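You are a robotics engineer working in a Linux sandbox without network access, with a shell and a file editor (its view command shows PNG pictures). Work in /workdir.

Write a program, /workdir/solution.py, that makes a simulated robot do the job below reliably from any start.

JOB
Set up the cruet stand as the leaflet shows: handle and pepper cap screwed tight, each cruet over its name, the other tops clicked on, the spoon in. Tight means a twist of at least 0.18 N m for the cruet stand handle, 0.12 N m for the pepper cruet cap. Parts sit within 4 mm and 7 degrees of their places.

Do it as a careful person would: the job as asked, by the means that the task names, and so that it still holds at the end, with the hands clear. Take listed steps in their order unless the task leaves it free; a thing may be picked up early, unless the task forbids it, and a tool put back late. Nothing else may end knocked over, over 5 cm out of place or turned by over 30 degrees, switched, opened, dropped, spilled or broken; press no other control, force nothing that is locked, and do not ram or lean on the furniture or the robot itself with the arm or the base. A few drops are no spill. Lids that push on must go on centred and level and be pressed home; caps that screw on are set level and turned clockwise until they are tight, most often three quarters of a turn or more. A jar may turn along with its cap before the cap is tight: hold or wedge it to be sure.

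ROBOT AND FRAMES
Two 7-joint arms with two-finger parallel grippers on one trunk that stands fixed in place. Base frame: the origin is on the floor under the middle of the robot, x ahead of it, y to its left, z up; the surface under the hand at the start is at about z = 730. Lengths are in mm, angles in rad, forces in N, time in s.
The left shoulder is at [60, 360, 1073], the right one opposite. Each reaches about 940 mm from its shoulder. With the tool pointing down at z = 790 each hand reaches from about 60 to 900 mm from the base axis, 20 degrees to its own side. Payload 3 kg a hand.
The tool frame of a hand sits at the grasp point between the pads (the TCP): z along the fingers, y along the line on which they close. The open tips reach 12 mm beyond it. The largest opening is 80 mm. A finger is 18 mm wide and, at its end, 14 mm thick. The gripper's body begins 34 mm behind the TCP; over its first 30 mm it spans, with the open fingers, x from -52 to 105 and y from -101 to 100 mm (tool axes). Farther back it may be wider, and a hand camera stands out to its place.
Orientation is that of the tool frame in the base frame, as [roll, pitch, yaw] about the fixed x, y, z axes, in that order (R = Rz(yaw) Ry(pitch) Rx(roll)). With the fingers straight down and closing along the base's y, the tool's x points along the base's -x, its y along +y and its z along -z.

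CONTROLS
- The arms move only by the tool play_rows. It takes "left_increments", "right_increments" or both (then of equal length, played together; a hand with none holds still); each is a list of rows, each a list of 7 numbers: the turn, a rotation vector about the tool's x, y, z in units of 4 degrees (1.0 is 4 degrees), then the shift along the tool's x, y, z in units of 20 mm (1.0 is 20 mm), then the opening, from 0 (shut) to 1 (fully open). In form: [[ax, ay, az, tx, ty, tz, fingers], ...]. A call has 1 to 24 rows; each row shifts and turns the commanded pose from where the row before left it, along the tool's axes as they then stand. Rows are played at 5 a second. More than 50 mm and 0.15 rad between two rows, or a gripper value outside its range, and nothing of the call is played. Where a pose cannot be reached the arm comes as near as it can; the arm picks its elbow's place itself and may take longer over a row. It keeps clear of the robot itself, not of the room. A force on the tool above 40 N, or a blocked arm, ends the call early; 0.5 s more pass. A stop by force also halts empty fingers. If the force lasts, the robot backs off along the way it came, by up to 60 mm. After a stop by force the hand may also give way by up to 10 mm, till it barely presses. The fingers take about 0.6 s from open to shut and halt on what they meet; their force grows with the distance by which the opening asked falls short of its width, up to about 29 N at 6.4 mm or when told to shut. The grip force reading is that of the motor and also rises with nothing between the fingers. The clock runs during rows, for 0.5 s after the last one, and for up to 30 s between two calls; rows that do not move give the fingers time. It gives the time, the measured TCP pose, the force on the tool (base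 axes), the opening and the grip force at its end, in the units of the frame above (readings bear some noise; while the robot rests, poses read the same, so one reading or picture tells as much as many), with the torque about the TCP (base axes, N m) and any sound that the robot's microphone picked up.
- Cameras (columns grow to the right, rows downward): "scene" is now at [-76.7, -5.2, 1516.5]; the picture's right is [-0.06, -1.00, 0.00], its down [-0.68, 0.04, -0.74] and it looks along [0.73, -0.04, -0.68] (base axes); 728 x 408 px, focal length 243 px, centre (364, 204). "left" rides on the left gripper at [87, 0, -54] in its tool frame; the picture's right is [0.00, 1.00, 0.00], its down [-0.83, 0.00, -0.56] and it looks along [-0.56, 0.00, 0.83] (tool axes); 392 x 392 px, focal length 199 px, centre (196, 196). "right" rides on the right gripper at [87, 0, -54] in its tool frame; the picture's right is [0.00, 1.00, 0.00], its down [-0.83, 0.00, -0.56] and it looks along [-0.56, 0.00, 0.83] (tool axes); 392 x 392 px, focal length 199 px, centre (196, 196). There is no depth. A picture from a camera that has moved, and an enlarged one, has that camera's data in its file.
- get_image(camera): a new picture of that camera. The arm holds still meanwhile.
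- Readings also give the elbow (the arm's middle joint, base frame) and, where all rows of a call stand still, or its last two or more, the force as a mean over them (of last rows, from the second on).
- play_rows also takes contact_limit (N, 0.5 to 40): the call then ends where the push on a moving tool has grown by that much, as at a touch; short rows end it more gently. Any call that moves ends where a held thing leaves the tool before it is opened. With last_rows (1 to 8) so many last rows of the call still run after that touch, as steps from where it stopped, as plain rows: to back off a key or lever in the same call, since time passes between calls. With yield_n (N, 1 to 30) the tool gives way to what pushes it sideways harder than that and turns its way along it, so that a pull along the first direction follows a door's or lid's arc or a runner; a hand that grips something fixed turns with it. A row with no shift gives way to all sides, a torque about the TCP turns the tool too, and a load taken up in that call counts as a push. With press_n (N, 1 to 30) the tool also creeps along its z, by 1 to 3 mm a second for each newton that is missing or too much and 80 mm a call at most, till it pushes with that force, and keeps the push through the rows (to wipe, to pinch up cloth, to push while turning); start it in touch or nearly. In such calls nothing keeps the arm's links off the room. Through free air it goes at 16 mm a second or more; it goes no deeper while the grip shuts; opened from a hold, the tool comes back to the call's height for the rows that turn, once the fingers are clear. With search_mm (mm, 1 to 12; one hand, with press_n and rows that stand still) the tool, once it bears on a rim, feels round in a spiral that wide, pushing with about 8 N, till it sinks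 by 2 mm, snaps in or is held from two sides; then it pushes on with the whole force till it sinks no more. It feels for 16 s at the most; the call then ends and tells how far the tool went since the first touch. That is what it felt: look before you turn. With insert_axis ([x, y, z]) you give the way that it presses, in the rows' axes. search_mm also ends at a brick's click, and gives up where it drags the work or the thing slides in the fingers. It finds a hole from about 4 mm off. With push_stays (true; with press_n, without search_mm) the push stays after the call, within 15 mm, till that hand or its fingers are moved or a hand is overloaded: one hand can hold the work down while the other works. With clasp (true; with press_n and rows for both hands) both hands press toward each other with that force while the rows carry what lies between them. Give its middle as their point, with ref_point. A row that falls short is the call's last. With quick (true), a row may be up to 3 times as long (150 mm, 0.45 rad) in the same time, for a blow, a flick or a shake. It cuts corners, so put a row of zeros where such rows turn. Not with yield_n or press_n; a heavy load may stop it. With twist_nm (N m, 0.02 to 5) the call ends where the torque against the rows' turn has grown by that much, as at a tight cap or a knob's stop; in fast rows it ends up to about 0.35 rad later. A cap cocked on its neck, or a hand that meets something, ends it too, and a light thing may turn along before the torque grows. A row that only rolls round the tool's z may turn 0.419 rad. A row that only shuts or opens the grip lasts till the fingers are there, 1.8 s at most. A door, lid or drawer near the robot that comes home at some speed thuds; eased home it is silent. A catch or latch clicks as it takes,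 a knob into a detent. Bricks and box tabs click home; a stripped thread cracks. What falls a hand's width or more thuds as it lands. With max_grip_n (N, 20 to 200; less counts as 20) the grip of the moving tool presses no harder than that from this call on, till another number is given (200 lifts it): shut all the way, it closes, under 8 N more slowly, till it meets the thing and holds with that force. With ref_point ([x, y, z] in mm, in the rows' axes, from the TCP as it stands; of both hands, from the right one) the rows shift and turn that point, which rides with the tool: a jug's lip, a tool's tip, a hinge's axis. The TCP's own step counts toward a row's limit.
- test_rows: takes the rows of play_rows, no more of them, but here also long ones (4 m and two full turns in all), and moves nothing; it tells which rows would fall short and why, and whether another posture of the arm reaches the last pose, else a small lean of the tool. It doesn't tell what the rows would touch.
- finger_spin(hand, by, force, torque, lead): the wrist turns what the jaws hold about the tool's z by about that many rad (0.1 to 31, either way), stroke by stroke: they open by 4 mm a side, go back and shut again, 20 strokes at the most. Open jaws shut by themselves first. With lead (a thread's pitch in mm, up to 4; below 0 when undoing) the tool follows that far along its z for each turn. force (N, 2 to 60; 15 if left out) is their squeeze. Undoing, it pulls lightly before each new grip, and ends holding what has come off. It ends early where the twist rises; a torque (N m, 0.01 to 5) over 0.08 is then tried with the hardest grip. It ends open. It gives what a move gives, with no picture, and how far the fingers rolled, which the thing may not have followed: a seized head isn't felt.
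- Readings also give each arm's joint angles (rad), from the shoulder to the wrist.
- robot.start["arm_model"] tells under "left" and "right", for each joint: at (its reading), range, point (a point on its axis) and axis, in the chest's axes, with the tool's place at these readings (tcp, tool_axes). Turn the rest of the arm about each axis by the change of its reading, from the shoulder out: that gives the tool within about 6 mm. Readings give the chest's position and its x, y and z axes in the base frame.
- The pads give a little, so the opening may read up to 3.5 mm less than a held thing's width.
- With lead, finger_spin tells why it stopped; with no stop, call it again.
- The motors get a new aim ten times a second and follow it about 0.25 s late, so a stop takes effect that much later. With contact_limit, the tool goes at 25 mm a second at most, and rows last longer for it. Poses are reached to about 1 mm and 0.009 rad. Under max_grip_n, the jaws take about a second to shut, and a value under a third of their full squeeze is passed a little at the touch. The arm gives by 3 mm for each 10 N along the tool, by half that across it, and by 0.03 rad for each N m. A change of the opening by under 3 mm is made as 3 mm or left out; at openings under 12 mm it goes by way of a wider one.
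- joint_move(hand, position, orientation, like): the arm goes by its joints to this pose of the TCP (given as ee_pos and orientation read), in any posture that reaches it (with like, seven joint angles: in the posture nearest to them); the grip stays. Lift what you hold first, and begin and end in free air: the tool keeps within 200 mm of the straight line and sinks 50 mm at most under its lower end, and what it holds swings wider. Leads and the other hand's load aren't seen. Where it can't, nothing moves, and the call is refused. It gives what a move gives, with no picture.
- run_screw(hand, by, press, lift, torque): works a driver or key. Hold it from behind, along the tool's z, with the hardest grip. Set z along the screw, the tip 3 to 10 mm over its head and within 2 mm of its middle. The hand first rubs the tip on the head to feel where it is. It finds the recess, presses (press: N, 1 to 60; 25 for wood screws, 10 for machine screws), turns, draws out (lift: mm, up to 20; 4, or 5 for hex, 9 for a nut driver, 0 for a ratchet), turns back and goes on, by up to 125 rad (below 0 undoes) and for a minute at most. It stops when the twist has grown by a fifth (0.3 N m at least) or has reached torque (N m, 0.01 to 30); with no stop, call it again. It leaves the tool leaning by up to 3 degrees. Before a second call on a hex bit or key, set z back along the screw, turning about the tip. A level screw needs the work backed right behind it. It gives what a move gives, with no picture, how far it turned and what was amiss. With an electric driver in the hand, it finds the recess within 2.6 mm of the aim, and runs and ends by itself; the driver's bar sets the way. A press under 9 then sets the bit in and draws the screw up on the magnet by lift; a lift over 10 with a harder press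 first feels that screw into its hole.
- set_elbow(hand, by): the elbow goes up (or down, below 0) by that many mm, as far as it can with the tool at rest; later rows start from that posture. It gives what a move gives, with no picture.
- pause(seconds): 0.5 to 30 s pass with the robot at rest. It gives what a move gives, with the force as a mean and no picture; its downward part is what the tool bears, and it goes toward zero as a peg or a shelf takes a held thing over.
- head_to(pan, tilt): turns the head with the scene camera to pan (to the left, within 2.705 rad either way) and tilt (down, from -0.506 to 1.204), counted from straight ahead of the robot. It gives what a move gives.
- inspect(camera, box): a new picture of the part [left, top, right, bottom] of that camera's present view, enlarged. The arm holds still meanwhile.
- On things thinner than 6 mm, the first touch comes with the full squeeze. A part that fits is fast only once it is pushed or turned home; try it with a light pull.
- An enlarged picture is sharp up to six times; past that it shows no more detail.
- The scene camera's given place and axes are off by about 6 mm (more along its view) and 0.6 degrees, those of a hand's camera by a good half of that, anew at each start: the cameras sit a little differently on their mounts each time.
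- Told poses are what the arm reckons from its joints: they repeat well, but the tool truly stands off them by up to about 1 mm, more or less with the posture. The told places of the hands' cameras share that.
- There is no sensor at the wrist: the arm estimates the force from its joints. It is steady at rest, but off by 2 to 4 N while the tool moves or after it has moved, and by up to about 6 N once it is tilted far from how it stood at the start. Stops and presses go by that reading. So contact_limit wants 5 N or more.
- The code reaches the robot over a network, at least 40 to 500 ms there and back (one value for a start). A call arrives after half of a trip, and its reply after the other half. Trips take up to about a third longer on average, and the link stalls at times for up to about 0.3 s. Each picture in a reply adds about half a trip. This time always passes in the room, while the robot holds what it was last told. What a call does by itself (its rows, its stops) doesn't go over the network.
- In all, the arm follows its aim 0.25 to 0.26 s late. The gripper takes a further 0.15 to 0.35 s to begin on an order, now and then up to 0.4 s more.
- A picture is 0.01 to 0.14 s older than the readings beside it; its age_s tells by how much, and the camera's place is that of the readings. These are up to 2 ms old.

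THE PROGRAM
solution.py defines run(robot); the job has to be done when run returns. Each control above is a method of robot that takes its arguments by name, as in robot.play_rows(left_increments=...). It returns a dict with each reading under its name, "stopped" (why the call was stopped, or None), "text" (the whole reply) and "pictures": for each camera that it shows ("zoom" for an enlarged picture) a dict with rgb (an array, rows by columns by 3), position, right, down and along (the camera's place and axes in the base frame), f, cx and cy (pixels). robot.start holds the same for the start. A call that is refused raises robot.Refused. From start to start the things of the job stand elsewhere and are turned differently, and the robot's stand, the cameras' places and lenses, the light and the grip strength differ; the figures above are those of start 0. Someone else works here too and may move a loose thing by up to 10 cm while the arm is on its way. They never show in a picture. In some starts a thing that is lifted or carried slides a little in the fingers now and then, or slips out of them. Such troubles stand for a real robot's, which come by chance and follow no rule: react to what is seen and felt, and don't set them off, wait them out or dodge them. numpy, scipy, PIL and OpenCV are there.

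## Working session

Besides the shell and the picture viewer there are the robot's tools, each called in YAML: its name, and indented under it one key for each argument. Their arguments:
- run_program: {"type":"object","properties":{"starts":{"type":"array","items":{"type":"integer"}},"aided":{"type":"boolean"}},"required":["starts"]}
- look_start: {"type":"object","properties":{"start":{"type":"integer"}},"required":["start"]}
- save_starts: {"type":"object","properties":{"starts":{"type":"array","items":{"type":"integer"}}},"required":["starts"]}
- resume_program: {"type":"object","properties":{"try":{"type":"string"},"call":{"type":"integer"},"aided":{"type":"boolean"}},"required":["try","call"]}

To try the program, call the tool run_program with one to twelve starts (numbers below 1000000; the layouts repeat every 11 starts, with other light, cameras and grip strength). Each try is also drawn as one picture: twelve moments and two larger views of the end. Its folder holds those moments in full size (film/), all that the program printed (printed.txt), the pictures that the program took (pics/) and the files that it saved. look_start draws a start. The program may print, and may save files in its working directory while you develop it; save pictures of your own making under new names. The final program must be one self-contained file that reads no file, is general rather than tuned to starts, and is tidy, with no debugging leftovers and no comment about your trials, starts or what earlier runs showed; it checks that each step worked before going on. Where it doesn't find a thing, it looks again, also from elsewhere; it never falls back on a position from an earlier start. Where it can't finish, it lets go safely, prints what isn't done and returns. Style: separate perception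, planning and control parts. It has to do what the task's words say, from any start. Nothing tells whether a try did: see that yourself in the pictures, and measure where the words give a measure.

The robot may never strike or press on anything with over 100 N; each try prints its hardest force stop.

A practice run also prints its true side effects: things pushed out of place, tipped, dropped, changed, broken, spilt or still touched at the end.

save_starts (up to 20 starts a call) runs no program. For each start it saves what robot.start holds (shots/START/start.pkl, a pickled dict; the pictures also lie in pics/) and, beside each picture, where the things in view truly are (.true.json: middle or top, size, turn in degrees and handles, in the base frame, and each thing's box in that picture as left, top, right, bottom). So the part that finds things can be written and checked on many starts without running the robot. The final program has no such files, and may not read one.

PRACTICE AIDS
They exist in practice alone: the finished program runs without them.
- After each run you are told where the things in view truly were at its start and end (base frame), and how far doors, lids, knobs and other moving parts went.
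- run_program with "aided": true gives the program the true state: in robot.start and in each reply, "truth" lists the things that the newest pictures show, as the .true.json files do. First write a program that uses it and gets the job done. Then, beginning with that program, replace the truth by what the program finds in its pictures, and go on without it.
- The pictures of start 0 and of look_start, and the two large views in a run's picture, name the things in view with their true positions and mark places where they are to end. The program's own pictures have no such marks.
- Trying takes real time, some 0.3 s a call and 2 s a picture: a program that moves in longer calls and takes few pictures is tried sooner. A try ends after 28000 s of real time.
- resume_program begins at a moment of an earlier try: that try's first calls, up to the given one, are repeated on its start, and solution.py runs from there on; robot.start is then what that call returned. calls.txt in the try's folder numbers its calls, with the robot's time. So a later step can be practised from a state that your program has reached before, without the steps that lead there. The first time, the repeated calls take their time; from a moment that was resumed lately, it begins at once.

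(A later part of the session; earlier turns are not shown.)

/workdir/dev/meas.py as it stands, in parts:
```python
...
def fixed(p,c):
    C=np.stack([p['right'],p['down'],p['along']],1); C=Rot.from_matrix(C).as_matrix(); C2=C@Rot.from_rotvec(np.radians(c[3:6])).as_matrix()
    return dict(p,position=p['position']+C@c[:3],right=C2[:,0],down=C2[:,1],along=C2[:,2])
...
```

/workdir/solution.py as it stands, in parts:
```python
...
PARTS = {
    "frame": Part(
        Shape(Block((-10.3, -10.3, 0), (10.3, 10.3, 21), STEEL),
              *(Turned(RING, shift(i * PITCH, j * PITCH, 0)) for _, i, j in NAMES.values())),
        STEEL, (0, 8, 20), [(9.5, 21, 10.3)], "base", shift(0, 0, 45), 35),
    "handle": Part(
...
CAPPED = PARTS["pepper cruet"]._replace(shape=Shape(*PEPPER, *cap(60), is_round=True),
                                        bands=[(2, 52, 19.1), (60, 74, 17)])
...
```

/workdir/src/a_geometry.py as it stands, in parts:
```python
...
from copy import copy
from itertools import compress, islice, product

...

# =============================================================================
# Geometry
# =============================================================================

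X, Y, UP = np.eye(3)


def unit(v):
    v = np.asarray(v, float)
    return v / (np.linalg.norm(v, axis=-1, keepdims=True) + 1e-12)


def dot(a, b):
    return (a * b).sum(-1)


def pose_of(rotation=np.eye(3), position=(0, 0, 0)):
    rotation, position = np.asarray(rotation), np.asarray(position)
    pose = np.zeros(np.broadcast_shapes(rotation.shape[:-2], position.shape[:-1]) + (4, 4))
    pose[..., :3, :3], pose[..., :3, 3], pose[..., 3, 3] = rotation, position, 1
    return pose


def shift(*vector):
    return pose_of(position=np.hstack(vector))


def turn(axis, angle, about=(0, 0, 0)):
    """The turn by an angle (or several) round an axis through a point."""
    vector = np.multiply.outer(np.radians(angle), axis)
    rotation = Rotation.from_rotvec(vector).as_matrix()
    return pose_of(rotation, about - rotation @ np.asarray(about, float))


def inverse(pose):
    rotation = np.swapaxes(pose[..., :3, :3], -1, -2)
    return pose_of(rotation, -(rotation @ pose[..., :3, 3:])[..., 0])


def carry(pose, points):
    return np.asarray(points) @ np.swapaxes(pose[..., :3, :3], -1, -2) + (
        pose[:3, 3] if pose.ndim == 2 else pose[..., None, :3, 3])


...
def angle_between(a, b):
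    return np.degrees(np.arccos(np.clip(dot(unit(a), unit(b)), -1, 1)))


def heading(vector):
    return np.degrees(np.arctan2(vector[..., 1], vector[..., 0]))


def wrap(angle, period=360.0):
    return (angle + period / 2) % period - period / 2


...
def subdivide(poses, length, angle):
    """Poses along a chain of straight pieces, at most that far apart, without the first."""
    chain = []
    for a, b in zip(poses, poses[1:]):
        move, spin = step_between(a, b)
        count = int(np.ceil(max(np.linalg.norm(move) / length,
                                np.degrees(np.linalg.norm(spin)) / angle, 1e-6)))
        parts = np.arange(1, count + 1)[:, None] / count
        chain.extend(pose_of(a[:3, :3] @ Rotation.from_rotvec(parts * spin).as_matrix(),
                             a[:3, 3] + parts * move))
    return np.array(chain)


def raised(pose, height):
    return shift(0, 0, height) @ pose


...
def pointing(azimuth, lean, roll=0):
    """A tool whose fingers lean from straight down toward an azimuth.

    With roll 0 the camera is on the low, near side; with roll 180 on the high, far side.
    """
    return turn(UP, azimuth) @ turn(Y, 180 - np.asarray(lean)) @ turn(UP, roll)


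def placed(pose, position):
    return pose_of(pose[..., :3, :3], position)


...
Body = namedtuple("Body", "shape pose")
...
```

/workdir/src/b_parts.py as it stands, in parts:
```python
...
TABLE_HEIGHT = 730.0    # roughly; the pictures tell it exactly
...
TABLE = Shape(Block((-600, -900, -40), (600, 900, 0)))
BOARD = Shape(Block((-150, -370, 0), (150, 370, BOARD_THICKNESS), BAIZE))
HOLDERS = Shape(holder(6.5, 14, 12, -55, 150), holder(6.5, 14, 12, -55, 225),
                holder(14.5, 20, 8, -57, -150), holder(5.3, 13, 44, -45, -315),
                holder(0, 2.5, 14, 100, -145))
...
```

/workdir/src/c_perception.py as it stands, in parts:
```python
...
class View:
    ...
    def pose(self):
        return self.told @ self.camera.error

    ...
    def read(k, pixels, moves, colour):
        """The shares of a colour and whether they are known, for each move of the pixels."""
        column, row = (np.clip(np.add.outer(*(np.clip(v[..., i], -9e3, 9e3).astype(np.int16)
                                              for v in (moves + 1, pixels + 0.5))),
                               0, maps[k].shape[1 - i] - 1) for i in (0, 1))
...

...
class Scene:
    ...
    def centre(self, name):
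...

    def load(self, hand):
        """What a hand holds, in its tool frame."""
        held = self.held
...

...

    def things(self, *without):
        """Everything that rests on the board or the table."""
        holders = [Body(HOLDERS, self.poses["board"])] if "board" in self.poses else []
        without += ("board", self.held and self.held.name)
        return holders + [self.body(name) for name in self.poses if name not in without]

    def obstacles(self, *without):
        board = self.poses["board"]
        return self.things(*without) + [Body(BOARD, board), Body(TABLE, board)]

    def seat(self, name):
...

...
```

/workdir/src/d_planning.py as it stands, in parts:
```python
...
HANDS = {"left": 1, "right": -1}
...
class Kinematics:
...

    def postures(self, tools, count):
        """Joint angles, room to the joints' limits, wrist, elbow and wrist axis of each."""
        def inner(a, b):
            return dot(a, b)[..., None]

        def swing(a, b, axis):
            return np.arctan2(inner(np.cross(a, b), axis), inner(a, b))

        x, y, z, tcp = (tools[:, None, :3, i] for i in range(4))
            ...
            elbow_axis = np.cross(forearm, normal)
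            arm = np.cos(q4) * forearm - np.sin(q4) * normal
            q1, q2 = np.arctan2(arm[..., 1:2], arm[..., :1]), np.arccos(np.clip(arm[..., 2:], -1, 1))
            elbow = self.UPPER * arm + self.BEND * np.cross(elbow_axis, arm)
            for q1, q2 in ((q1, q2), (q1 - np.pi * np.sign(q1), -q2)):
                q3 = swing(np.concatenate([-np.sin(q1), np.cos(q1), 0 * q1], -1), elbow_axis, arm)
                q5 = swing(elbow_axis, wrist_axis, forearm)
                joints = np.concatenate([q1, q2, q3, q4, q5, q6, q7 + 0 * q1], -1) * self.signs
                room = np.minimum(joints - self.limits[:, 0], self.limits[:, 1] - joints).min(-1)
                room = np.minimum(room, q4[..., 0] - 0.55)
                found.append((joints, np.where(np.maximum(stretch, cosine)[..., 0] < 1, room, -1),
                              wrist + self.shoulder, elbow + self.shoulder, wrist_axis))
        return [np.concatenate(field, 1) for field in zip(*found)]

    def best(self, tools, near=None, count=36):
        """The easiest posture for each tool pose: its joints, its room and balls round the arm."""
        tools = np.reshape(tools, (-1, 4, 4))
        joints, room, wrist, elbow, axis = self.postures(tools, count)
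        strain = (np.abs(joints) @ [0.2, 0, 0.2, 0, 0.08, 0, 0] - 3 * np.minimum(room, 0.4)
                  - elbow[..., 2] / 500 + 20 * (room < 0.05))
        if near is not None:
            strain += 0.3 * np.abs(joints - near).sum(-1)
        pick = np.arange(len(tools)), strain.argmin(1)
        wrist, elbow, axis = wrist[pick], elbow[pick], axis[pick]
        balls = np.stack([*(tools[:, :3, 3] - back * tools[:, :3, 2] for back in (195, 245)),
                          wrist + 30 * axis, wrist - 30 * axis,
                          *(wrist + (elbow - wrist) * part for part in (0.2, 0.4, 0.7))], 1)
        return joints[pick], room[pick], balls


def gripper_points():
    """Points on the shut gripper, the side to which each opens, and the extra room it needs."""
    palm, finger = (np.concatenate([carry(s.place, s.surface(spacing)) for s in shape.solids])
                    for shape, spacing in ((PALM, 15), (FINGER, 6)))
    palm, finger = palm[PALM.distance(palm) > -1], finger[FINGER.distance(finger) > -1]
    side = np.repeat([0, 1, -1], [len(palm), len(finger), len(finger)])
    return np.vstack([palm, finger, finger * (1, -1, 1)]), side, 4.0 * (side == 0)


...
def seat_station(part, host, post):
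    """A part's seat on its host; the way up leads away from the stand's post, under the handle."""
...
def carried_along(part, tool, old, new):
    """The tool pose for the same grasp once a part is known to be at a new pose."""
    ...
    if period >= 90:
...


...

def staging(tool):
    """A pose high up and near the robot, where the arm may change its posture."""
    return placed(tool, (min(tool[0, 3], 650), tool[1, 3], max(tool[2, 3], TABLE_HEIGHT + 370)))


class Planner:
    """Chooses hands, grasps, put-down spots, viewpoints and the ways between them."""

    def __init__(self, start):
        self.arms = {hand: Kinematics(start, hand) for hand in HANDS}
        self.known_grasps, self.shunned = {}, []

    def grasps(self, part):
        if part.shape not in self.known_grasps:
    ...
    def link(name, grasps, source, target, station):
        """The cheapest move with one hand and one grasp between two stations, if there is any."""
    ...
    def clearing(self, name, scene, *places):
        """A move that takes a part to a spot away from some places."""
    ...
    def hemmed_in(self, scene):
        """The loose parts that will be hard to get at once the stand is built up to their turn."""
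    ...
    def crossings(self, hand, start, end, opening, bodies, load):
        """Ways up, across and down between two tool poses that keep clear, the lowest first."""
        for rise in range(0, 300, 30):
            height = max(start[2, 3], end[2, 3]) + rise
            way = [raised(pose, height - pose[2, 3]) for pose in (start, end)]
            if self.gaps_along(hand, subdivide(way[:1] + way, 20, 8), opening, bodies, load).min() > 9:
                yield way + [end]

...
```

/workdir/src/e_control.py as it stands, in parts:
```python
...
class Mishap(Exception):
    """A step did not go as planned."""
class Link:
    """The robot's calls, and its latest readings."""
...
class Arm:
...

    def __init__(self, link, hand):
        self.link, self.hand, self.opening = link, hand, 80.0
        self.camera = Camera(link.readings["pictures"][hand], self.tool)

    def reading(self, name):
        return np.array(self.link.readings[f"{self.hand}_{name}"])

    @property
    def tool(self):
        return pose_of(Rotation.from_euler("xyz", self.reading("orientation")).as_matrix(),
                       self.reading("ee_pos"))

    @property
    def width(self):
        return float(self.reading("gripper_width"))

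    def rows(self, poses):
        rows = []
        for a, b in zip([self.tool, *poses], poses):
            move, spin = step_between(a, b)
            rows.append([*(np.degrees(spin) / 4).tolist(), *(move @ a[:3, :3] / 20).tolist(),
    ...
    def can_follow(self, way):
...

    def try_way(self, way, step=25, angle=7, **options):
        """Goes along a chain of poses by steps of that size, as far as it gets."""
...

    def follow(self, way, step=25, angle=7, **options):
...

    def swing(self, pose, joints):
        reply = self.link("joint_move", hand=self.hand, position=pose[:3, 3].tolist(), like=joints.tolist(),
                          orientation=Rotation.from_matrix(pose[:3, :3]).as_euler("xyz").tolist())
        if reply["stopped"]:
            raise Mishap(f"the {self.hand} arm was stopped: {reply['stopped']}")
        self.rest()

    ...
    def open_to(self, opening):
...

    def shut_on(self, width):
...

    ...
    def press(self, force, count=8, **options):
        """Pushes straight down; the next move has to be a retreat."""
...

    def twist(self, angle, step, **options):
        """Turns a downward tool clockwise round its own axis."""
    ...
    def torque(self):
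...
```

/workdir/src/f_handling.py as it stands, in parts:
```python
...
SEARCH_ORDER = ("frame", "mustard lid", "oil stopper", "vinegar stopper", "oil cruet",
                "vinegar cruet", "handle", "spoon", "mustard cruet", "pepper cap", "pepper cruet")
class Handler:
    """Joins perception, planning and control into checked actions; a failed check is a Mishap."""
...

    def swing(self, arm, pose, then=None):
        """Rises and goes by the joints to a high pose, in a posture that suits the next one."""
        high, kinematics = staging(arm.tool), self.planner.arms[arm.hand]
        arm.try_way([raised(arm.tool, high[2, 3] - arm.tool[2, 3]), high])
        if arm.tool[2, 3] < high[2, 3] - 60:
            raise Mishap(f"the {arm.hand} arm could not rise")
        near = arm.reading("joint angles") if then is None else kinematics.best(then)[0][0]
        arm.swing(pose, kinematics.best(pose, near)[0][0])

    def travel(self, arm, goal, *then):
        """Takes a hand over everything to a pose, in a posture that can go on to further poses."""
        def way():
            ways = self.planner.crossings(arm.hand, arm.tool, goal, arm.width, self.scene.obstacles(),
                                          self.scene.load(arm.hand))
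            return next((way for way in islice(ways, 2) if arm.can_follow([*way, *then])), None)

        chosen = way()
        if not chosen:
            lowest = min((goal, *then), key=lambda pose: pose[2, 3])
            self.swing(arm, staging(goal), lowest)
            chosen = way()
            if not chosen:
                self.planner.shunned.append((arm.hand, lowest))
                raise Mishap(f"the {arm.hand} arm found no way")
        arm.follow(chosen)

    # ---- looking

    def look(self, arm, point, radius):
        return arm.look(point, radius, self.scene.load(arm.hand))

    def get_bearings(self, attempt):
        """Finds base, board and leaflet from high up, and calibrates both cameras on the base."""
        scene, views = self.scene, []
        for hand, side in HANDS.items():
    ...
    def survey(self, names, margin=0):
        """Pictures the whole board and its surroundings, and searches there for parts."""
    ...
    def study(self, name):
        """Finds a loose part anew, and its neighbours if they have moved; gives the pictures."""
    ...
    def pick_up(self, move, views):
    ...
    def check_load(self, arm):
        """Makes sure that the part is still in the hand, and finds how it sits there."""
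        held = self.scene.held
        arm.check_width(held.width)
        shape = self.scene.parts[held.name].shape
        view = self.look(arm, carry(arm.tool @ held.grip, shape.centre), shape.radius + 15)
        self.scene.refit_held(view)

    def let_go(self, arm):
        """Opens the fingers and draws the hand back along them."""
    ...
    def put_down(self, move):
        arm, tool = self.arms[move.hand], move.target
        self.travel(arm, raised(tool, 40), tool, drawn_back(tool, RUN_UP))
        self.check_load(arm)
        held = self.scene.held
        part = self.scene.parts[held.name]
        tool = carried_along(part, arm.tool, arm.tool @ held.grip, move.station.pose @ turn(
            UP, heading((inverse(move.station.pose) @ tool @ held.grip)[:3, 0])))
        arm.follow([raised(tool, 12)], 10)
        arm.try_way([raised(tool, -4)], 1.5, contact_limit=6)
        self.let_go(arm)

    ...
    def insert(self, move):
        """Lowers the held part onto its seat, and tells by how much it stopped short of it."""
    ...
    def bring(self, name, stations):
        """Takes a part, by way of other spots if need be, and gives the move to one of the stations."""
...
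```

```bash
cd /workdir && python - <<'EOF'
p='src/f_handling.py'; s=open(p).read()
a=s.index("        held = self.scene.held\n        part = self.scene.parts[held.name]"); b=s.index("        arm.follow([raised(tool, 12)], 10)")
s=s[:a]+"        tool = carried_along(self.scene.parts[move.name], tool, tool @ self.scene.held.grip,\n                             move.station.pose)\n"+s[b:]
open(p,'w').write(s)
open('src/g_job.py','w').write('''
# =============================================================================
# The job
# =============================================================================

CLICKING = ("oil stopper", "vinegar stopper", "mustard lid")
HANDLE_TWIST, CAP_TWIST = 0.18, 0.12    # N m asked for
TWIST_MARGIN = 0.09                     # N m on top, for the error of the reading
ATTEMPTS = 5


class Job:
    def __init__(self, robot):
        self.handler = Handler(robot)
        self.scene, self.planner = self.handler.scene, self.handler.planner
        self.done = []

    def steps(self):
        def mounting(*names):
            return [(f"the {name} in its place", partial(self.mount, name)) for name in names]

        return [("the things found", self.look_round), ("room made", self.make_room),
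                *mounting("frame", "handle"), ("the handle tight", self.tighten_handle),
                *mounting("oil cruet", "vinegar cruet"), ("the pepper cap tight", self.cap_pepper),
                *mounting("pepper cruet", "mustard cruet", *CLICKING, "spoon")]

    def look_round(self, attempt):
        self.handler.get_bearings(attempt)
        self.handler.survey(SEARCH_ORDER)

    def make_room(self, attempt):
        """Brings forward what the stand would hem in later."""
        handler, scene = self.handler, self.scene
        for name in list(self.planner.hemmed_in(scene)):
            views = handler.study(name)
            move = self.planner.clearing(name, scene, scene.centre("base"))
            if move:
                handler.pick_up(move, views)
                handler.put_down(move)

    def set_on(self, name):
        """Takes a part to its seat and lowers it there; the hand still holds it."""
        handler, scene = self.handler, self.scene
        part = scene.parts[name]
        move = handler.bring(name, lambda: [
            seat_station(part, scene.poses[part.host], scene.centre("base"))])
        arm = handler.arms[move.hand]
        for _ in range(3):
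            short = handler.insert(move)
            print(name, "short", round(short, 1))
            if short < part.depth / 2 or short < 8 and name == "pepper cap":
                return arm
            arm.try_way([raised(arm.tool, part.depth + 8 - short)], 5)
        raise Mishap(f"the {name} would not go on")

    def mount(self, name, attempt):
        handler, scene = self.handler, self.scene
        arm = self.set_on(name)
        if name in CLICKING:
            for force in (10, 18, 26):
                arm.press(force)
            arm.press(1)
        handler.let_go(arm)
        scene.mount(name, scene.seat(name))
        handler.look(arm, scene.centre(name), 60)
        arm.follow([raised(arm.tool, 85)])

    def tighten_handle(self, attempt):
        handler, scene = self.handler, self.scene
        arm = handler.arm("right")
        arm.open_to(30)
        for stroke in range(10):
            bow = scene.poses["handle"]
            azimuth = wrap(heading(bow[:3, 0]) - 90, 180) + 90
            tool = placed(pointing(azimuth, 0), scene.poses["base"][:3, 3] + 177 * UP)
            if stroke:
                arm.twist(-180, 20)
                arm.follow([raised(tool, 30)])
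            else:
                handler.travel(arm, raised(tool, 30), tool, *(tool @ turn(UP, a) for a in (90, 180)))
            views = [handler.look(arm, scene.centre("handle") - 30 * UP, 110)]
            arm.follow([tool], 8, contact_limit=8)
            arm.shut_on(7.6)
            arm.press(10, 4)
            reply = arm.twist(180, 7.5, press_n=10, twist_nm=0.25)
            if reply["stopped"]:
                print("stroke", stroke, heading(-arm.tool[:3, 0]) - azimuth)
                arm.press(15, 4, push_stays=True)
                for _ in range(3):
                    print(arm.torque())
                    arm.twist(3, 1.5, press_n=15, push_stays=True)
                print(arm.torque())
                arm.press(1)
                arm.open_to(30)
                print("open", arm.torque())
                scene.poses["handle"] = turn(UP, heading(arm.tool[:3, 0]) - heading(bow[:3, 0]), bow[:3, 3]) @ raised(bow, -2)
                arm.follow([raised(arm.tool, 50)])
                return
            arm.open_to(30)
            arm.follow([raised(placed(arm.tool, tool[:3, 3]), 30)], 15)
        raise Mishap("the handle did not get tight")

    def cap_pepper(self, attempt):
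        handler, scene = self.handler, self.scene
        raise SystemExit

    def run(self):
        for goal, step in self.steps():
            for attempt in range(ATTEMPTS):
                if goal in self.done:
                    break
                try:
                    step(attempt)
                    self.done.append(goal)
                except Mishap as mishap:
                    print(f"Toward {goal}: {mishap}.")
                    return


def run(robot):
    Job(robot).run()
''')
p='src/a_geometry.py'; s=open(p).read()
s=s.replace("from itertools","from functools import partial\nfrom itertools")
open(p,'w').write(s)
open('dev/tail.py','w').write('''

# ---- development only
import pickle, time, base64, traceback, zlib
RESUME = None
_L = open("log.txt", "a"); _S = {"n": 0, "truth": {}, "views": [], "t0": time.time()}
TRUE={'base':'cruet stand base','frame':'cruet ring frame','handle':'cruet stand handle','pepper cap':'pepper cruet cap','mustard lid':'mustard cruet lid','spoon':'mustard spoon','board':'green baize board','leaflet':'cruet stand leaflet'}
np.set_printoptions(suppress=True, linewidth=200, precision=1)
def note(*a): print(*a, file=_L, flush=True)
def desc(T):
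    z=T[:3,2]; lean=angle_between(z,-UP); az=heading(z) if lean>3 else heading(-T[:3,0]); return '%s az%.0f l%.0f r%d'%(T[:3,3],az,lean,180*(T[2,0]>0.06))
_STD=("stopped","text","clock","pictures","truth","chest position","chest axes","head pan, tilt","arm_model")
_call = Link.__call__
def _logged(self, name, **k):
    _S["n"] += 1
    r = _call(self, name, **k)
    for t in r.get("truth", []): _S["truth"][t["name"]] = (t, _S["n"])
    extra = {a: b for a, b in r.items() if a not in _STD and not a.startswith(("left_", "right_"))}
    h = k.get("hand") or k.get("camera") or next((a[:-11] for a in k if a.endswith("_increments")), None)
    if name in ("play_rows", "joint_move", "finger_spin"):
        R = self.readings; T = pose_of(Rotation.from_euler("xyz", R[h + "_orientation"]).as_matrix(), R[h + "_ee_pos"])
        o = {a: b for a, b in k.items() if a in ("press_n", "contact_limit", "twist_nm", "search_mm")}
        note("   ", _S["n"], name[:5], h[0], len(k.get(h + "_increments", [])), o or "", desc(T), "F", np.array(R[h + "_ft_force"]), "Mz", R[h + "_moment"][2], "w", R[h + "_gripper_width"], (r["stopped"] or "")[:110], extra or "")
    elif extra and name != "inspect" and (name != "test_rows" or any("short" in a for a in extra)): note("   ", _S["n"], name, str(extra)[:260])
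    return r
Link.__call__ = _logged
_look = Arm.look
def _looked(self, point, radius, load=None):
    v = _look(self, point, radius, load); v.n = _S["n"]; sc = _S["job"].scene
    pic = {a: b for a, b in self.link.readings["pictures"]["zoom"].items() if a != "rgb"}
    _S["views"].append(dict(n=v.n, hand=self.hand, pic=pic, tool=v.tool, width=self.width, error=self.camera.error, gain=self.camera.gain, mount=self.camera.mount, poses=dict(sc.poses), held=sc.held and tuple(sc.held), on=list(sc.on_stand), capped=sc.parts["pepper cruet"] is CAPPED, truth={a: b[0] for a, b in _S["truth"].items() if b[1] == v.n}))
    pickle.dump(_S["views"], open("views.pkl", "wb")); note("    look", v.n, "pic", len(_S["views"]))
    return v
Arm.look = _looked
def err(sc, name):
    t = _S["truth"].get(TRUE.get(name, name))
    if name not in sc.poses: return "-"
    P = sc.poses[name]; c = carry(P, PARTS[name].shape.centre); tilt = angle_between(P[:3, 2], UP)
    if not t: return "%s t%.0f" % (c, tilt)
    return "err %s t%.0f/%.0f y%.0f/%.0f@%d" % (c - t[0]["centre"], tilt, t[0]["tilt"], heading(P[:3, 0]), t[0]["yaw"], _S["n"] - t[1])
_fit = fit
def fit(*a, **k):
    _S["fit"] = _fit(*a, **k); return _S["fit"]
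def _wrap(cls, m, after=None):
    f = getattr(cls, m)
    def g(self, *a, **k):
        if not after: note(m, *[x if isinstance(x, str) else "%s %s %s -> %s" % (x.name, x.hand, desc(x.source), desc(x.target)) for x in a if isinstance(x, (str, Move))], "[%.0fs]" % (time.time() - _S["t0"]))
        r = f(self, *a, **k)
        if after: note("  ", m, after(self, r, *a))
        return r
    setattr(cls, m, g)
for m in ("study", "pick_up", "put_down", "insert", "let_go", "survey", "calibrate", "find_stand"): _wrap(Handler, m)
_wrap(Scene, "find", lambda s, r, n, *a: "%s %s s%.2f %s" % (n, r, s.supports.get(n, 0), err(s, n)))
_wrap(Scene, "refit", lambda s, r, n, *a: "%s %s s%.2f %s" % (n, r, _S["fit"].support, err(s, n)))
_wrap(Scene, "track_stand", lambda s, r, *a: "%s s%.2f %s" % (r, _S["fit"].support, err(s, "base")))
_wrap(Scene, "find_stand", lambda s, r, *a: "%s %s" % (r, err(s, "base")))
_wrap(Scene, "refit_held", lambda s, r, *a: "%s s%.2f seen %.0f %s in tool %s lean %.1f" % (s.held.name, r.support, r.seen, err(s, s.held.name), s.held.grip[:3, 3], np.degrees(np.arctan2(s.held.grip[0, 2], -s.held.grip[2, 2]))))
_steps = Job.steps
def _marked(self):
    def mark(goal, step):
        def go(*a):
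            h = self.handler; sc = self.scene
            state = dict(n=_S["n"], start=_S["start"], job={a: b for a, b in vars(self).items() if a not in ("handler", "scene", "planner")}, parked=h.parked,
                         scene={a: b for a, b in vars(sc).items() if a not in ("parts", "held")}, held=sc.held and tuple(sc.held), capped=sc.parts["pepper cruet"] is CAPPED,
                         arms={a: (b.opening, vars(b.camera)) for a, b in h.arms.items()})
            pickle.dump(state, open("state%d.pkl" % _S["n"], "wb")); note("=====", goal, a, "call", _S["n"], "[%.0fs]" % (time.time() - _S["t0"]))
            try: return step(*a)
            except Mishap as e: note("!!!!! MISHAP", e); raise
        return goal, go
    return [mark(*s) for s in _steps(self)]
Job.steps = _marked
def run(robot):
    if RESUME:
        st = pickle.loads(zlib.decompress(base64.b64decode(RESUME))); robot.start.update(st["start"]); _S["n"] = st["n"]
    _S["start"] = {"arm_model": robot.start["arm_model"], "chest position": robot.start["chest position"], "pictures": {h: {**robot.start["pictures"][h], "rgb": [0] * 392} for h in HANDS}}
    job = _S["job"] = Job(robot)
    if RESUME:
        vars(job).update(st["job"]); vars(job.scene).update(st["scene"]); job.scene.held = st["held"] and Held(*st["held"]); job.handler.parked = st["parked"]
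        if st["capped"]: job.scene.parts["pepper cruet"] = CAPPED
        for a, (o, c) in st["arms"].items(): job.handler.arms[a].opening = o; vars(job.handler.arms[a].camera).update(c)
    try: job.run()
    except SystemExit: pass
    note("END [%.0fs]" % (time.time() - _S["t0"]))
''')
open('dev/build.py','w').write('''import sys,glob,base64,zlib
src=''.join(open(f).read() for f in sorted(glob.glob('/workdir/src/[a-y]_*.py')))
if sys.argv[1:2]!=['final']:
    tail=open('/workdir/dev/tail.py').read()
    if sys.argv[1:]:
        f=glob.glob(f'/workdir/runs/{sys.argv[1]}*/state{sys.argv[2]}.pkl')[0]
        tail=tail.replace('RESUME = None','RESUME = %r'%base64.b64encode(zlib.compress(open(f,'rb').read())).decode())
    src+=tail
compile(src,'solution.py','exec'); open('/workdir/solution.py','w').write(src)
''')
EOF
python dev/build.py && python -m pyflakes solution.py 2>/dev/null | head
```

```text
(no output)
```

run_program:
  starts: [0]
  aided: true

```text
start 0: the program ran to its end; ended at 151 s after 85 calls; force stops 0; side effects: none; picture: runs/024_start0/film.png
truly, at the start (base frame, mm): cruet stand base middle [741.0, -47.0, 782.0], turned -91.0 degrees; cruet ring frame middle [839.0, -381.0, 752.0], turned 88.0 degrees; oil cruet middle [793.0, 218.0, 784.0], turned -1.0 degrees; vinegar cruet middle [622.0, 205.0, 784.0], turned -77.0 degrees; pepper cruet middle [873.0, 84.0, 777.0], turned 131.0 degrees; mustard cruet middle [870.0, -26.0, 774.0], turned 7.0 degrees; mustard spoon middle [851.0, -253.0, 751.0], turned -92.0 degrees; cruet stand handle middle [665.0, -277.0, 749.0], turned 36.0 degrees; oil stopper middle [705.0, 306.0, 752.0], turned 164.0 degrees; vinegar stopper middle [765.0, 67.0, 752.0], turned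 -2.0 degrees; pepper cruet cap middle [753.0, -216.0, 755.0], turned 173.0 degrees; mustard cruet lid middle [603.0, -395.0, 750.0], turned -141.0 degrees; green baize board middle [741.0, -47.0, 758.0], turned -91.0 degrees
truly, at the end (base frame, mm): cruet stand base middle [741.0, -47.0, 782.0], turned -91.0 degrees; cruet ring frame middle [839.0, -381.0, 752.0], turned 88.0 degrees; oil cruet middle [793.0, 218.0, 784.0], turned -1.0 degrees; vinegar cruet middle [622.0, 205.0, 784.0], turned -77.0 degrees; pepper cruet middle [873.0, 84.0, 777.0], turned 131.0 degrees; mustard cruet middle [870.0, -26.0, 774.0], turned 7.0 degrees; mustard spoon middle [851.0, -253.0, 751.0], turned -92.0 degrees; cruet stand handle middle [665.0, -277.0, 749.0], turned 36.0 degrees; oil stopper middle [705.0, 306.0, 752.0], turned 164.0 degrees; vinegar stopper middle [765.0, 67.0, 752.0], turned -2.0 degrees; pepper cruet cap middle [753.0, -216.0, 755.0], turned 173.0 degrees; green baize board middle [741.0, -47.0, 758.0], turned -91.0 degrees
Toward the things found: the right arm could not rise.
```

```bash
cd /workdir; cut -c1-200 runs/024_start0/log.txt | grep -v look | tail -22; tail -3 runs/024_start0/calls.txt; ls runs/024_start0/pics | tail -3
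```

```text
    39 play_ l 11  [604.9 -85.6 886.5] az15 l55 r180 F [-1.8 -0.1  0.3] Mz -0.32 w 80.0  {"left joints allow a turn about the tool's z of": [2.618, -4.538]}
    43 play_ l 13  [616.6 121.  944.5] az0 l35 r180 F [-1.1 -1.7  0.6] Mz 0.09 w 80.0  {"left joints allow a turn about the tool's z of": [1.92, -5.585]}
    47 play_ l 16  [ 617.4 -218.2  943.5] az-0 l35 r180 F [-1.8 -1.9  0.3] Mz -0.1 w 80.0  {"left joints allow a turn about the tool's z of": [1.92, -4.538]}
    51 play_ l 11  [748.7 -49.7 940.2] az-30 l5 r180 F [-0.9 -0.1  1.6] Mz -0.19 w 80.0  {"left joints allow a turn about the tool's z of": [0.698, -5.411]}
    55 play_ l 24  [720.   20.4 967.4] az-72 l10 r0 F [-1.2 -1.5  0.1] Mz -0.07 w 80.0  {"left joints allow a turn about the tool's z of": [3.142, -3.142]}
    59 play_ l 13  [708.9 -49.7 975.4] az0 l0 r0 F [-1.  -0.4  0.6] Mz -0.07 w 80.0  {"left joints allow a turn about the tool's z of": [4.363, -1.745]}
calibrate right [57s]
    62 play_ l 8  [ 650.7  -49.  1100.4] az0 l0 r0 F [-1.1 -0.8  0.1] Mz -0.16 w 80.0  {"left joints allow a turn about the tool's z of": [4.363, -1.745]}
    63 joint l 0  [ 499.9  450.1 1149.8] az-0 l20 r180 F [-0.2  0.  -0.3] Mz -0.09 w 80.0  
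    66 play_ r 24  [ 670.   -73.4 1014.9] az20 l30 r180 F [-0.1 -1.3 -1.6] Mz 0.03 w 80.0  {"right joints allow a turn about the tool's z of": [5.76, -1.222]}
    67 play_ r 4  [669.2 -73.4 924.9] az20 l30 r180 F [-1.1 -0.4 -0.4] Mz -0.15 w 80.0  {"right joints allow a turn about the tool's z of": [5.934, -1.396]}
    70 test_rows {'right hand would fall short': 'row 2, 3 (row 2: joint 2, 7 at its end (1 is at the shoulder); short by 17.0 mm and 0.192 rad; another posture of the arm reaches the last pose)'}
    71 test_rows {'right hand would fall short': 'row 2, 3 (row 2: joint 2, 7 at its end (1 is at the shoulder); short by 16.0 mm and 0.175 rad; another posture of the arm reaches the last pose)'}
    72 play_ r 9  [ 650.1  -73.8 1098.8] az20 l30 r180 F [ 0.2 -0.8 -1. ] Mz 0.07 w 80.0  {"right joints allow a turn about the tool's z of": [5.061, -0.698]}
    73 joint r 0  [ 650.2 -153.4 1099.9] az85 l40 r180 F [-1.3 -1.  -0.9] Mz -0.31 w 80.0  
    76 play_ r 13  [ 730.7 -154.   918.5] az85 l40 r180 F [-0.1 -1.2 -0.2] Mz -0.23 w 80.0  {"right joints allow a turn about the tool's z of": [0.873, -5.934]}
    80 play_ r 18  [601.4 -10.5 884.5] az-15 l55 r180 F [0.  0.6 0.2] Mz -0.02 w 80.0  {"right joints allow a turn about the tool's z of": [0.349, -5.585]}
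    83 test_rows {'right hand would fall short': 'row 2, 3 (row 2: joint 5, 6 at its end (1 is at the shoulder); short by 112.0 mm and 0.367 rad; another posture of the arm reaches the last pose)'}
    84 test_rows {'right hand would fall short': 'row 2, 3 (row 2: joint 5, 6 at its end (1 is at the shoulder); short by 131.0 mm and 0.436 rad; another posture of the arm reaches the last pose)'}
    85 play_ r 10  [601.1 -11.7 979.5] az-14 l55 r180 F [ 0.7  1.  -1.6] Mz -0.3 w 80.0  {'right hand out of reach, approached as far as the arm can': 'row 5 (row 5: joint 5, 6 at its end (1 is at the
!!!!! MISHAP the right arm could not rise
END [79s]
83 148.7 s test_rows
84 149.0 s test_rows
85 150.7 s play_rows
098_zoom.png
103_zoom.json
103_zoom.png
```

```bash
cd /workdir && cat > tmp/p4.py <<'EOF'
exec(open('tmp/p0.py').read())
K=P.arms['right']; print(K.limits.T)
for lean,roll in ((20,180),(55,180),(80,180),(55,0)):
    for az in (-30,-15,0,20,45,70,90,110):
        o=''
        for z in (850,1100):
            q,r,_=K.best(placed(pointing(az,lean,roll),(700,-60,z)),count=60); o+=' %s %.2f'%(q[0],r[0])
        print(lean,roll,'%4d'%az,o)
EOF
export OMP_NUM_THREADS=1 OPENBLAS_NUM_THREADS=1; python tmp/p4.py
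```

```text
1393
[[-2.86 -1.73 -2.86  0.1  -2.86 -0.58 -3.65]
 [ 2.86  1.73  2.86  3.04  2.86  3.12  2.08]]
20 180  -30  [ 0.36  0.7   0.13  1.69 -0.63  0.66 -1.68] 1.03 [ 0.46  0.38  0.05  1.54 -0.36  1.07 -1.96] 0.99
20 180  -15  [ 0.37  0.68  0.09  1.75 -0.59  0.52 -1.96] 1.05 [ 0.44  0.34  0.05  1.62 -0.31  0.95 -2.24] 1.07
20 180    0  [ 0.41  0.66  0.03  1.8  -0.43  0.39 -2.33] 0.97 [ 0.32  0.32  0.17  1.67 -0.28  0.86 -2.52] 1.12
20 180   20  [ 0.46  0.66 -0.02  1.84 -0.06  0.29 -2.99] 0.66 [ 0.34  0.3   0.12  1.71 -0.09  0.79 -2.99] 0.66
20 180   45  [-0.12  0.77  0.57  1.8  -0.57  0.39 -3.18] 0.47 [-0.42  0.5   1.    1.68 -0.39  0.87 -3.27] 0.38
20 180   70  [ 0.82  0.75 -0.46  1.7   0.93  0.69  1.7 ] 0.38 [ 1.32  0.8  -1.35  1.53  1.13  1.35  1.8 ] 0.28
20 180   90  [0.35 0.71 0.04 1.65 0.47 0.7  1.61] 0.47 [ 0.71  0.45 -0.44  1.46  0.56  1.21  1.7 ] 0.38
20 180  110  [0.16 0.78 0.26 1.55 0.23 0.85 1.42] 0.66 [0.26 0.5  0.12 1.32 0.3  1.33 1.51] 0.56
55 180  -30  [ 0.88  0.75 -0.38  1.75 -1.25  0.64 -0.93] 0.98 [ 0.01  0.39  0.68  1.75 -1.36  1.1  -1.3 ] 1.20
55 180  -15  [ 0.49  0.67  0.02  1.81 -1.77  0.63 -0.83] 1.06 [-0.19  0.34  0.8   1.86 -1.47  0.83 -1.4 ] 1.17
55 180    0  [ 0.37  0.66  0.08  1.81 -2.13  0.46 -0.74] 0.73 [ 0.85  0.25 -0.47  1.94 -1.24  0.26 -1.58] 0.84
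55 180   20  [-0.27  0.86  0.73  1.81 -2.57  0.43 -1.02] 0.29 [ 0.03  0.28  0.3   1.91 -1.45  0.03 -1.77] 0.60
55 180   45  [0.36 0.67 0.1  1.77 2.28 0.33 0.58] 0.58 [0.22 0.24 0.29 1.94 1.32 0.2  1.61] 0.47
55 180   70  [ 0.42  0.68 -0.08  1.79  1.7   0.72  0.86] 1.05 [0.23 0.26 0.13 1.85 1.2  0.71 1.42] 0.66
55 180   90  [0.03 0.78 0.31 1.67 1.11 0.82 0.95] 0.95 [0.08 0.38 0.2  1.66 1.01 1.07 1.33] 0.75
55 180  110  [0.07 0.9  0.23 1.42 0.86 1.17 0.95] 0.82 [0.11 0.57 0.14 1.36 0.88 1.45 1.23] 0.81
80 180  -30  [ 0.36  0.86  0.37  1.74 -1.98  1.4  -0.64] 0.87 [-0.08  0.51  0.88  1.84 -1.91  1.43 -1.02] 0.95
80 180  -15  [ 0.64  0.75 -0.04  1.85 -2.1   1.06 -0.46] 0.76 [ 0.03  0.32  0.61  1.96 -2.    1.02 -0.93] 0.87
80 180    0  [ 0.65  0.7  -0.11  1.92 -2.45  0.93 -0.27] 0.41 [ 0.24  0.23  0.28  1.99 -2.25  0.68 -0.74] 0.61
80 180   20  [ 0.6   0.68 -0.14  1.96 -2.98  0.88  0.01] -0.12 [-0.63  0.48  1.15  1.97 -2.77  0.53 -0.74] 0.09
80 180   45  [-0.11  0.77  0.49  1.91  2.52  0.79  0.01] 0.35 [0.26 0.23 0.15 1.96 2.38 0.55 0.58] 0.48
80 180   70  [0.12 0.77 0.15 1.81 1.95 1.04 0.48] 0.92 [ 0.79  0.34 -0.59  1.93  1.92  1.11  0.95] 0.94
80 180   90  [-0.02  0.91  0.26  1.6   1.45  1.18  0.67] 0.82 [-0.36  0.53  0.68  1.72  1.27  1.1   1.04] 1.03
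80 180  110  [-0.1   1.12  0.38  1.26  1.01  1.42  0.86] 0.61 [-0.2   0.71  0.49  1.38  1.06  1.51  1.14] 0.83
55 0  -30  [ 1.44  1.15 -1.04  1.85 -0.17  0.28  1.61] 0.47 [ 1.15  0.37 -0.65  1.79 -0.93  0.78  1.7 ] 0.38
55 0  -15  [ 1.44  1.16 -1.04  1.96 -0.03 -0.06  1.33] 0.52 [ 0.54  0.25 -0.03  1.88 -1.26  0.64  1.7 ] 0.38
55 0    0  [ 1.15  0.94 -0.84  1.64 -2.28  0.   -3.18] 0.47 [ 0.36  0.23  0.07  1.92 -1.38  0.36  1.61] 0.47
55 0   20  [-0.58  1.17  1.09  1.88 -2.55  0.64  1.7 ] 0.31 [ 0.29  0.26  0.02  1.93 -1.35 -0.03  1.33] 0.54
55 0   45  [ 0.43  0.67  0.02  1.78  2.28  0.36 -2.52] 0.59 [-0.03  0.26  0.57  1.95  1.22  0.14 -1.49] 0.71
55 0   70  [-0.22  0.82  0.69  1.81  1.28  0.33 -2.24] 0.90 [-0.13  0.3   0.53  1.86  1.08  0.63 -1.68] 1.18
55 0   90  [ 0.26  0.76  0.02  1.66  1.29  0.94 -2.24] 0.97 [-0.15  0.41  0.49  1.67  0.9   1.   -1.77] 1.12
55 0  110  [ 0.21  0.89  0.03  1.41  1.01  1.25 -2.24] 0.84 [-0.06  0.59  0.38  1.37  0.76  1.39 -1.86] 0.82
```

```bash
cd /workdir && python - <<'EOF'
p='src/f_handling.py'; s=open(p).read()
a=s.index("    def swing(self"); b=s.index("    # ---- looking")
s=s[:a]+'''    def swing(self, arm, pose, then=None):
        """Rises and goes by the joints to a high pose, in a posture that suits the next one."""
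        kinematics, way_up = self.planner.arms[arm.hand], escape(arm.tool)
        arm.try_way(way_up)
        if arm.tool[2, 3] < way_up[0][2, 3] - 40:
            arm.swing(way_up[0], kinematics.best(way_up[0], arm.joints)[0][0])
        near = arm.joints if then is None else kinematics.best(then)[0][0]
        arm.swing(pose, kinematics.best(pose, near)[0][0])

    def travel(self, arm, goal, *then):
        """Takes a hand over everything to a pose, in a posture that can go on to further poses."""
        lowest, onward = min((goal, *then), key=lambda pose: pose[2, 3]), [*then, goal, escape(goal)[0]]
        for afresh in (False, True):
            if afresh:
                self.swing(arm, escape(goal)[1], lowest)
            elif not self.planner.arms[arm.hand].keeps_posture(arm.joints, arm.tool, goal):
                continue
            ways = self.planner.crossings(arm.hand, arm.tool, goal, arm.width, self.scene.obstacles(),
                                          self.scene.load(arm.hand))
            way = next((way for way in islice(ways, 2) if arm.can_follow(way + onward)), None)
            if way:
                arm.follow(way)
                if afresh or self.planner.arms[arm.hand].room(arm.joints) > 0.12:
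                    return
        self.planner.shunned.append((arm.hand, lowest))
        raise Mishap(f"the {arm.hand} arm found no way")

'''+s[b:]
open(p,'w').write(s)
p='src/d_planning.py'; s=open(p).read()
a=s.index("def staging"); b=s.index("class Planner")
s=s[:a]+'''def escape(tool):
    """The way straight up and then toward the robot, to where the arm may change its posture."""
    high = raised(tool, max(TABLE_HEIGHT + 370 - tool[2, 3], 0))
    return [high, shift(min(650 - tool[0, 3], 0) * X) @ high]


'''+s[b:]
s=s.replace('''                room = np.minimum(joints - self.limits[:, 0], self.limits[:, 1] - joints).min(-1)
                room = np.minimum(room, q4[..., 0] - 0.55)
''','''                room = np.minimum(self.room(joints), q4[..., 0] - 0.55)
''').replace('''    def postures(self''','''    def room(self, joints):
        return np.minimum(joints - self.limits[:, 0], self.limits[:, 1] - joints).min(-1)

    def postures(self''').replace('''        return joints[pick], room[pick], balls
''','''        return joints[pick], room[pick], balls

    def keeps_posture(self, joints, start, end):
        """Whether the joints can go smoothly along a straight way, and have room at its end."""
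        for choices, room in zip(*self.postures(subdivide([start, end], 40, 8), 72)[:2]):
            steps = np.where(room > 0.05, np.abs(choices - joints).max(-1), np.inf)
            if steps.min() > 0.6:
                return False
            joints = choices[(steps - 0.5 * np.minimum(room, 0.4)).argmin()]
        return self.room(joints) > min(0.25, self.best(end)[1][0] - 0.05)
''')
open(p,'w').write(s)
p='src/e_control.py'; s=open(p).read()
s=s.replace('''    @property
    def width''','''    @property
    def joints(self):
        return self.reading("joint angles")

    @property
    def width''')
open(p,'w').write(s)
p='dev/tail.py'; s=open(p).read()
s=s.replace('''not a.startswith(("left_", "right_"))}''','''not a.startswith(("left_", "right_")) and "joints allow" not in a}''')
s=s.replace('''"w", R[h + "_gripper_width"],''','''"w", R[h + "_gripper_width"], "q", np.array(R[h + "_joint angles"])[3:],''')
open(p,'w').write(s)
EOF
python dev/build.py
```

```text
(no output)
```

run_program:
  starts: [0]
  aided: true

```text
start 0: the program ran to its end; ended at 95 s after 53 calls; force stops 0; side effects: none; picture: runs/025_start0/film.png
truly, at the start (base frame, mm): cruet stand base middle [741.0, -47.0, 782.0], turned -91.0 degrees; cruet ring frame middle [839.0, -381.0, 752.0], turned 88.0 degrees; oil cruet middle [793.0, 218.0, 784.0], turned -1.0 degrees; vinegar cruet middle [622.0, 205.0, 784.0], turned -77.0 degrees; pepper cruet middle [873.0, 84.0, 777.0], turned 131.0 degrees; mustard cruet middle [870.0, -26.0, 774.0], turned 7.0 degrees; mustard spoon middle [851.0, -253.0, 751.0], turned -92.0 degrees; cruet stand handle middle [665.0, -277.0, 749.0], turned 36.0 degrees; oil stopper middle [705.0, 306.0, 752.0],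 turned 164.0 degrees; vinegar stopper middle [765.0, 67.0, 752.0], turned -2.0 degrees; pepper cruet cap middle [753.0, -216.0, 755.0], turned 173.0 degrees; mustard cruet lid middle [603.0, -395.0, 750.0], turned -141.0 degrees; green baize board middle [741.0, -47.0, 758.0], turned -91.0 degrees
truly, at the end (base frame, mm): cruet stand base middle [741.0, -47.0, 782.0], turned -91.0 degrees; cruet ring frame middle [839.0, -381.0, 752.0], turned 88.0 degrees; oil cruet middle [793.0, 218.0, 784.0], turned -1.0 degrees; vinegar cruet middle [622.0, 205.0, 784.0], turned -77.0 degrees; pepper cruet middle [873.0, 84.0, 777.0], turned 131.0 degrees; mustard cruet middle [870.0, -26.0, 774.0], turned 7.0 degrees; mustard spoon middle [851.0, -253.0, 751.0], turned -92.0 degrees; cruet stand handle middle [665.0, -277.0, 749.0], turned 36.0 degrees; oil stopper middle [705.0, 306.0, 752.0], turned 164.0 degrees; vinegar stopper middle [765.0, 67.0, 752.0], turned -2.0 degrees; pepper cruet cap middle [753.0, -216.0, 755.0], turned 173.0 degrees; mustard cruet lid middle [603.0, -395.0, 750.0], turned -141.0 degrees; green baize board middle [741.0, -47.0, 758.0], turned -91.0 degrees
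Toward the things found: the left arm found no way.
```

```bash
cd /workdir && cut -c1-220 runs/025_start0/log.txt | grep -v look | tail -16
```

```text
    25 play_ l 9  [ 650.1  -22.6 1099.6] az-20 l30 r180 F [ 0.9 -1.2  1. ] Mz -0.17 w 80.0 q [ 1.8 -0.6  0.6 -2.5]  
    26 joint l 0  [ 650.    56.5 1100.1] az-85 l40 r180 F [ 0.4 -1.8  0.3] Mz -0.21 w 80.0 q [1.9 0.7 0.9 1.6]  
    29 play_ l 13  [736.1  55.3 918.9] az-85 l40 r180 F [ 0.1  1.  -0.6] Mz -0.09 w 80.0 q [1.6 0.6 0.7 1.5]  
    32 play_ l 12  [ 650.6   54.5 1099.7] az-85 l40 r180 F [-0.5 -1.1 -0.3] Mz 0.01 w 80.0 q [1.9 0.7 0.9 1.6]  
    33 joint l 0  [ 605.8  -85.9 1099.7] az15 l55 r180 F [ 0.8  1.4 -1.8] Mz -0.33 w 80.0 q [ 1.8 -0.9  0.7 -1.5]  
    36 play_ l 11  [606.3 -85.7 886.5] az15 l55 r180 F [-0.2 -0.2  1.4] Mz -0.07 w 80.0 q [ 1.8 -1.   0.5 -1.1]  
    40 play_ l 13  [616.1 121.4 943.8] az-0 l35 r180 F [-2.  -1.  -1.2] Mz -0.21 w 80.0 q [ 2.3 -0.9  0.1 -1.9]  
    44 play_ l 16  [ 617.8 -217.8  941.7] az0 l35 r180 F [-3.5  0.  -0.9] Mz -0.1 w 80.0 q [ 1.4 -0.5  0.6 -1.9]  
    47 test_rows {'left hand would fall short': 'row 5 (row 5: the arm is stretched; short by 40.0 mm and 0.0 rad; no clear posture reaches the last pose from here; it does with the tool turned by [0.14, -0.506, 0.035] r
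    48 test_rows {'left hand would fall short': 'row 5 (row 5: the arm is stretched; short by 40.0 mm and 0.0 rad; no clear posture reaches the last pose from here; it does with the tool turned by [0.14, -0.506, 0.035] r
    49 play_ l 8  [ 617.8 -218.  1099.8] az0 l35 r180 F [-1.5 -2.9 -0.6] Mz -0.02 w 80.0 q [ 1.2 -0.4  0.9 -2.1]  
    50 joint l 0  [ 650.3  -50.4 1100.3] az-29 l5 r180 F [-2.  -1.3  1. ] Mz -0.21 w 80.0 q [ 1.3 -0.1  1.2 -3. ]  
    52 test_rows {'left hand would fall short': 'row 2, 5 (row 2: the arm is stretched; short by 14.0 mm and 0.0 rad; no clear posture reaches the last pose from here; it does with the tool turned by [0.14, -0.506, 0.035
    53 test_rows {'left hand would fall short': 'row 2, 3, 5 (row 2: the arm is stretched; short by 26.0 mm and 0.0 rad; no clear posture reaches the last pose from here; it does with the tool turned by [0.14, -0.506, 0.
!!!!! MISHAP the left arm found no way
END [44s]
```

```bash
cd /workdir && python - <<'EOF'
p='src/f_handling.py'; s=open(p).read()
a=s.index("    def swing(self"); b=s.index("    # ---- looking")
s=s[:a]+'''    def ways(self, arm, start, end):
        return self.planner.crossings(arm.hand, start, end, arm.width, self.scene.obstacles(),
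                                      self.scene.load(arm.hand))

    def swing(self, arm, pose, then=None):
        """Rises and goes by the joints to a high pose, in a posture that suits the next one."""
        kinematics, high = self.planner.arms[arm.hand], staging(arm.hand, arm.tool)
        above = raised(arm.tool, high[2, 3] - arm.tool[2, 3])
        arm.try_way(next(self.ways(arm, arm.tool, high), [above, high]))
        if arm.tool[2, 3] < high[2, 3] - 60:
            arm.swing(high, kinematics.best(high, arm.joints)[0][0])
        near = arm.joints if then is None else kinematics.best(then)[0][0]
        arm.swing(pose, kinematics.best(pose, near)[0][0])

    def travel(self, arm, goal, *then):
        """Takes a hand over everything to a pose, in a posture that can go on to further poses."""
        kinematics, high = self.planner.arms[arm.hand], staging(arm.hand, goal)
        lowest = min((goal, *then), key=lambda pose: pose[2, 3])
        onward = [*then, goal, *next(self.ways(arm, goal, high), [])]
        for afresh in (False, True):
            if afresh:
                self.swing(arm, high, lowest)
            elif not kinematics.keeps_posture(arm.joints, arm.tool, goal):
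                continue
            way = next((way for way in islice(self.ways(arm, arm.tool, goal), 2)
                        if arm.can_follow(way + onward * (not afresh) + list(then) * afresh)), None)
            if way:
                arm.follow(way)
                if afresh or kinematics.room(arm.joints) > 0.12:
                    return
        self.planner.shunned.append((arm.hand, lowest))
        raise Mishap(f"the {arm.hand} arm found no way")

'''+s[b:]
open(p,'w').write(s)
p='src/d_planning.py'; s=open(p).read()
a=s.index("def escape"); b=s.index("class Planner")
s=s[:a]+'''def staging(hand, tool):
    """A pose high up and near the robot, where an arm may change its posture."""
    x, y, z = tool[:3, 3]
    return placed(tool, (min(x, 570), HANDS[hand] * max(HANDS[hand] * y, -30), max(z, TABLE_HEIGHT + 370)))


'''+s[b:]
s=s.replace('''        for rise in range(0, 300, 30):
            height = max(start[2, 3], end[2, 3]) + rise
            way = [raised(pose, height - pose[2, 3]) for pose in (start, end)]
''','''        low = min(start[2, 3], end[2, 3])
        for height in np.arange(low, max(low, TABLE_HEIGHT + 370) + 60, 30):
            way = [raised(pose, max(height - pose[2, 3], 0)) for pose in (start, end)]
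''')
open(p,'w').write(s)
p='src/c_perception.py'; s=open(p).read()
s=s.replace('''        board = self.poses["board"]
        return self.things(*without) + [Body(BOARD, board), Body(TABLE, board)]''','''        return self.things(*without) + self.fixed(BOARD, TABLE)''')
s=s.replace('''        holders = [Body(HOLDERS, self.poses["board"])] if "board" in self.poses else []
''','').replace("return holders + [self.body","return self.fixed(HOLDERS) + [self.body")
s=s.replace('''    def things(self''','''    def fixed(self, *shapes):
        return [Body(shape, self.poses["board"]) for shape in shapes if "board" in self.poses]

    def things(self''')
open(p,'w').write(s)
p='src/a_geometry.py'; s=open(p).read()
s=s.replace('''        count = int(np.ceil(max(np.linalg.norm(move) / length,
                                np.degrees(np.linalg.norm(spin)) / angle, 1e-6)))
''','''        count = int(np.ceil(max(np.linalg.norm(move) / length,
                                np.degrees(np.linalg.norm(spin)) / angle, 1e-6)))
''')
open(p,'w').write(s)
EOF
python dev/build.py
```

```text
(no output)
```

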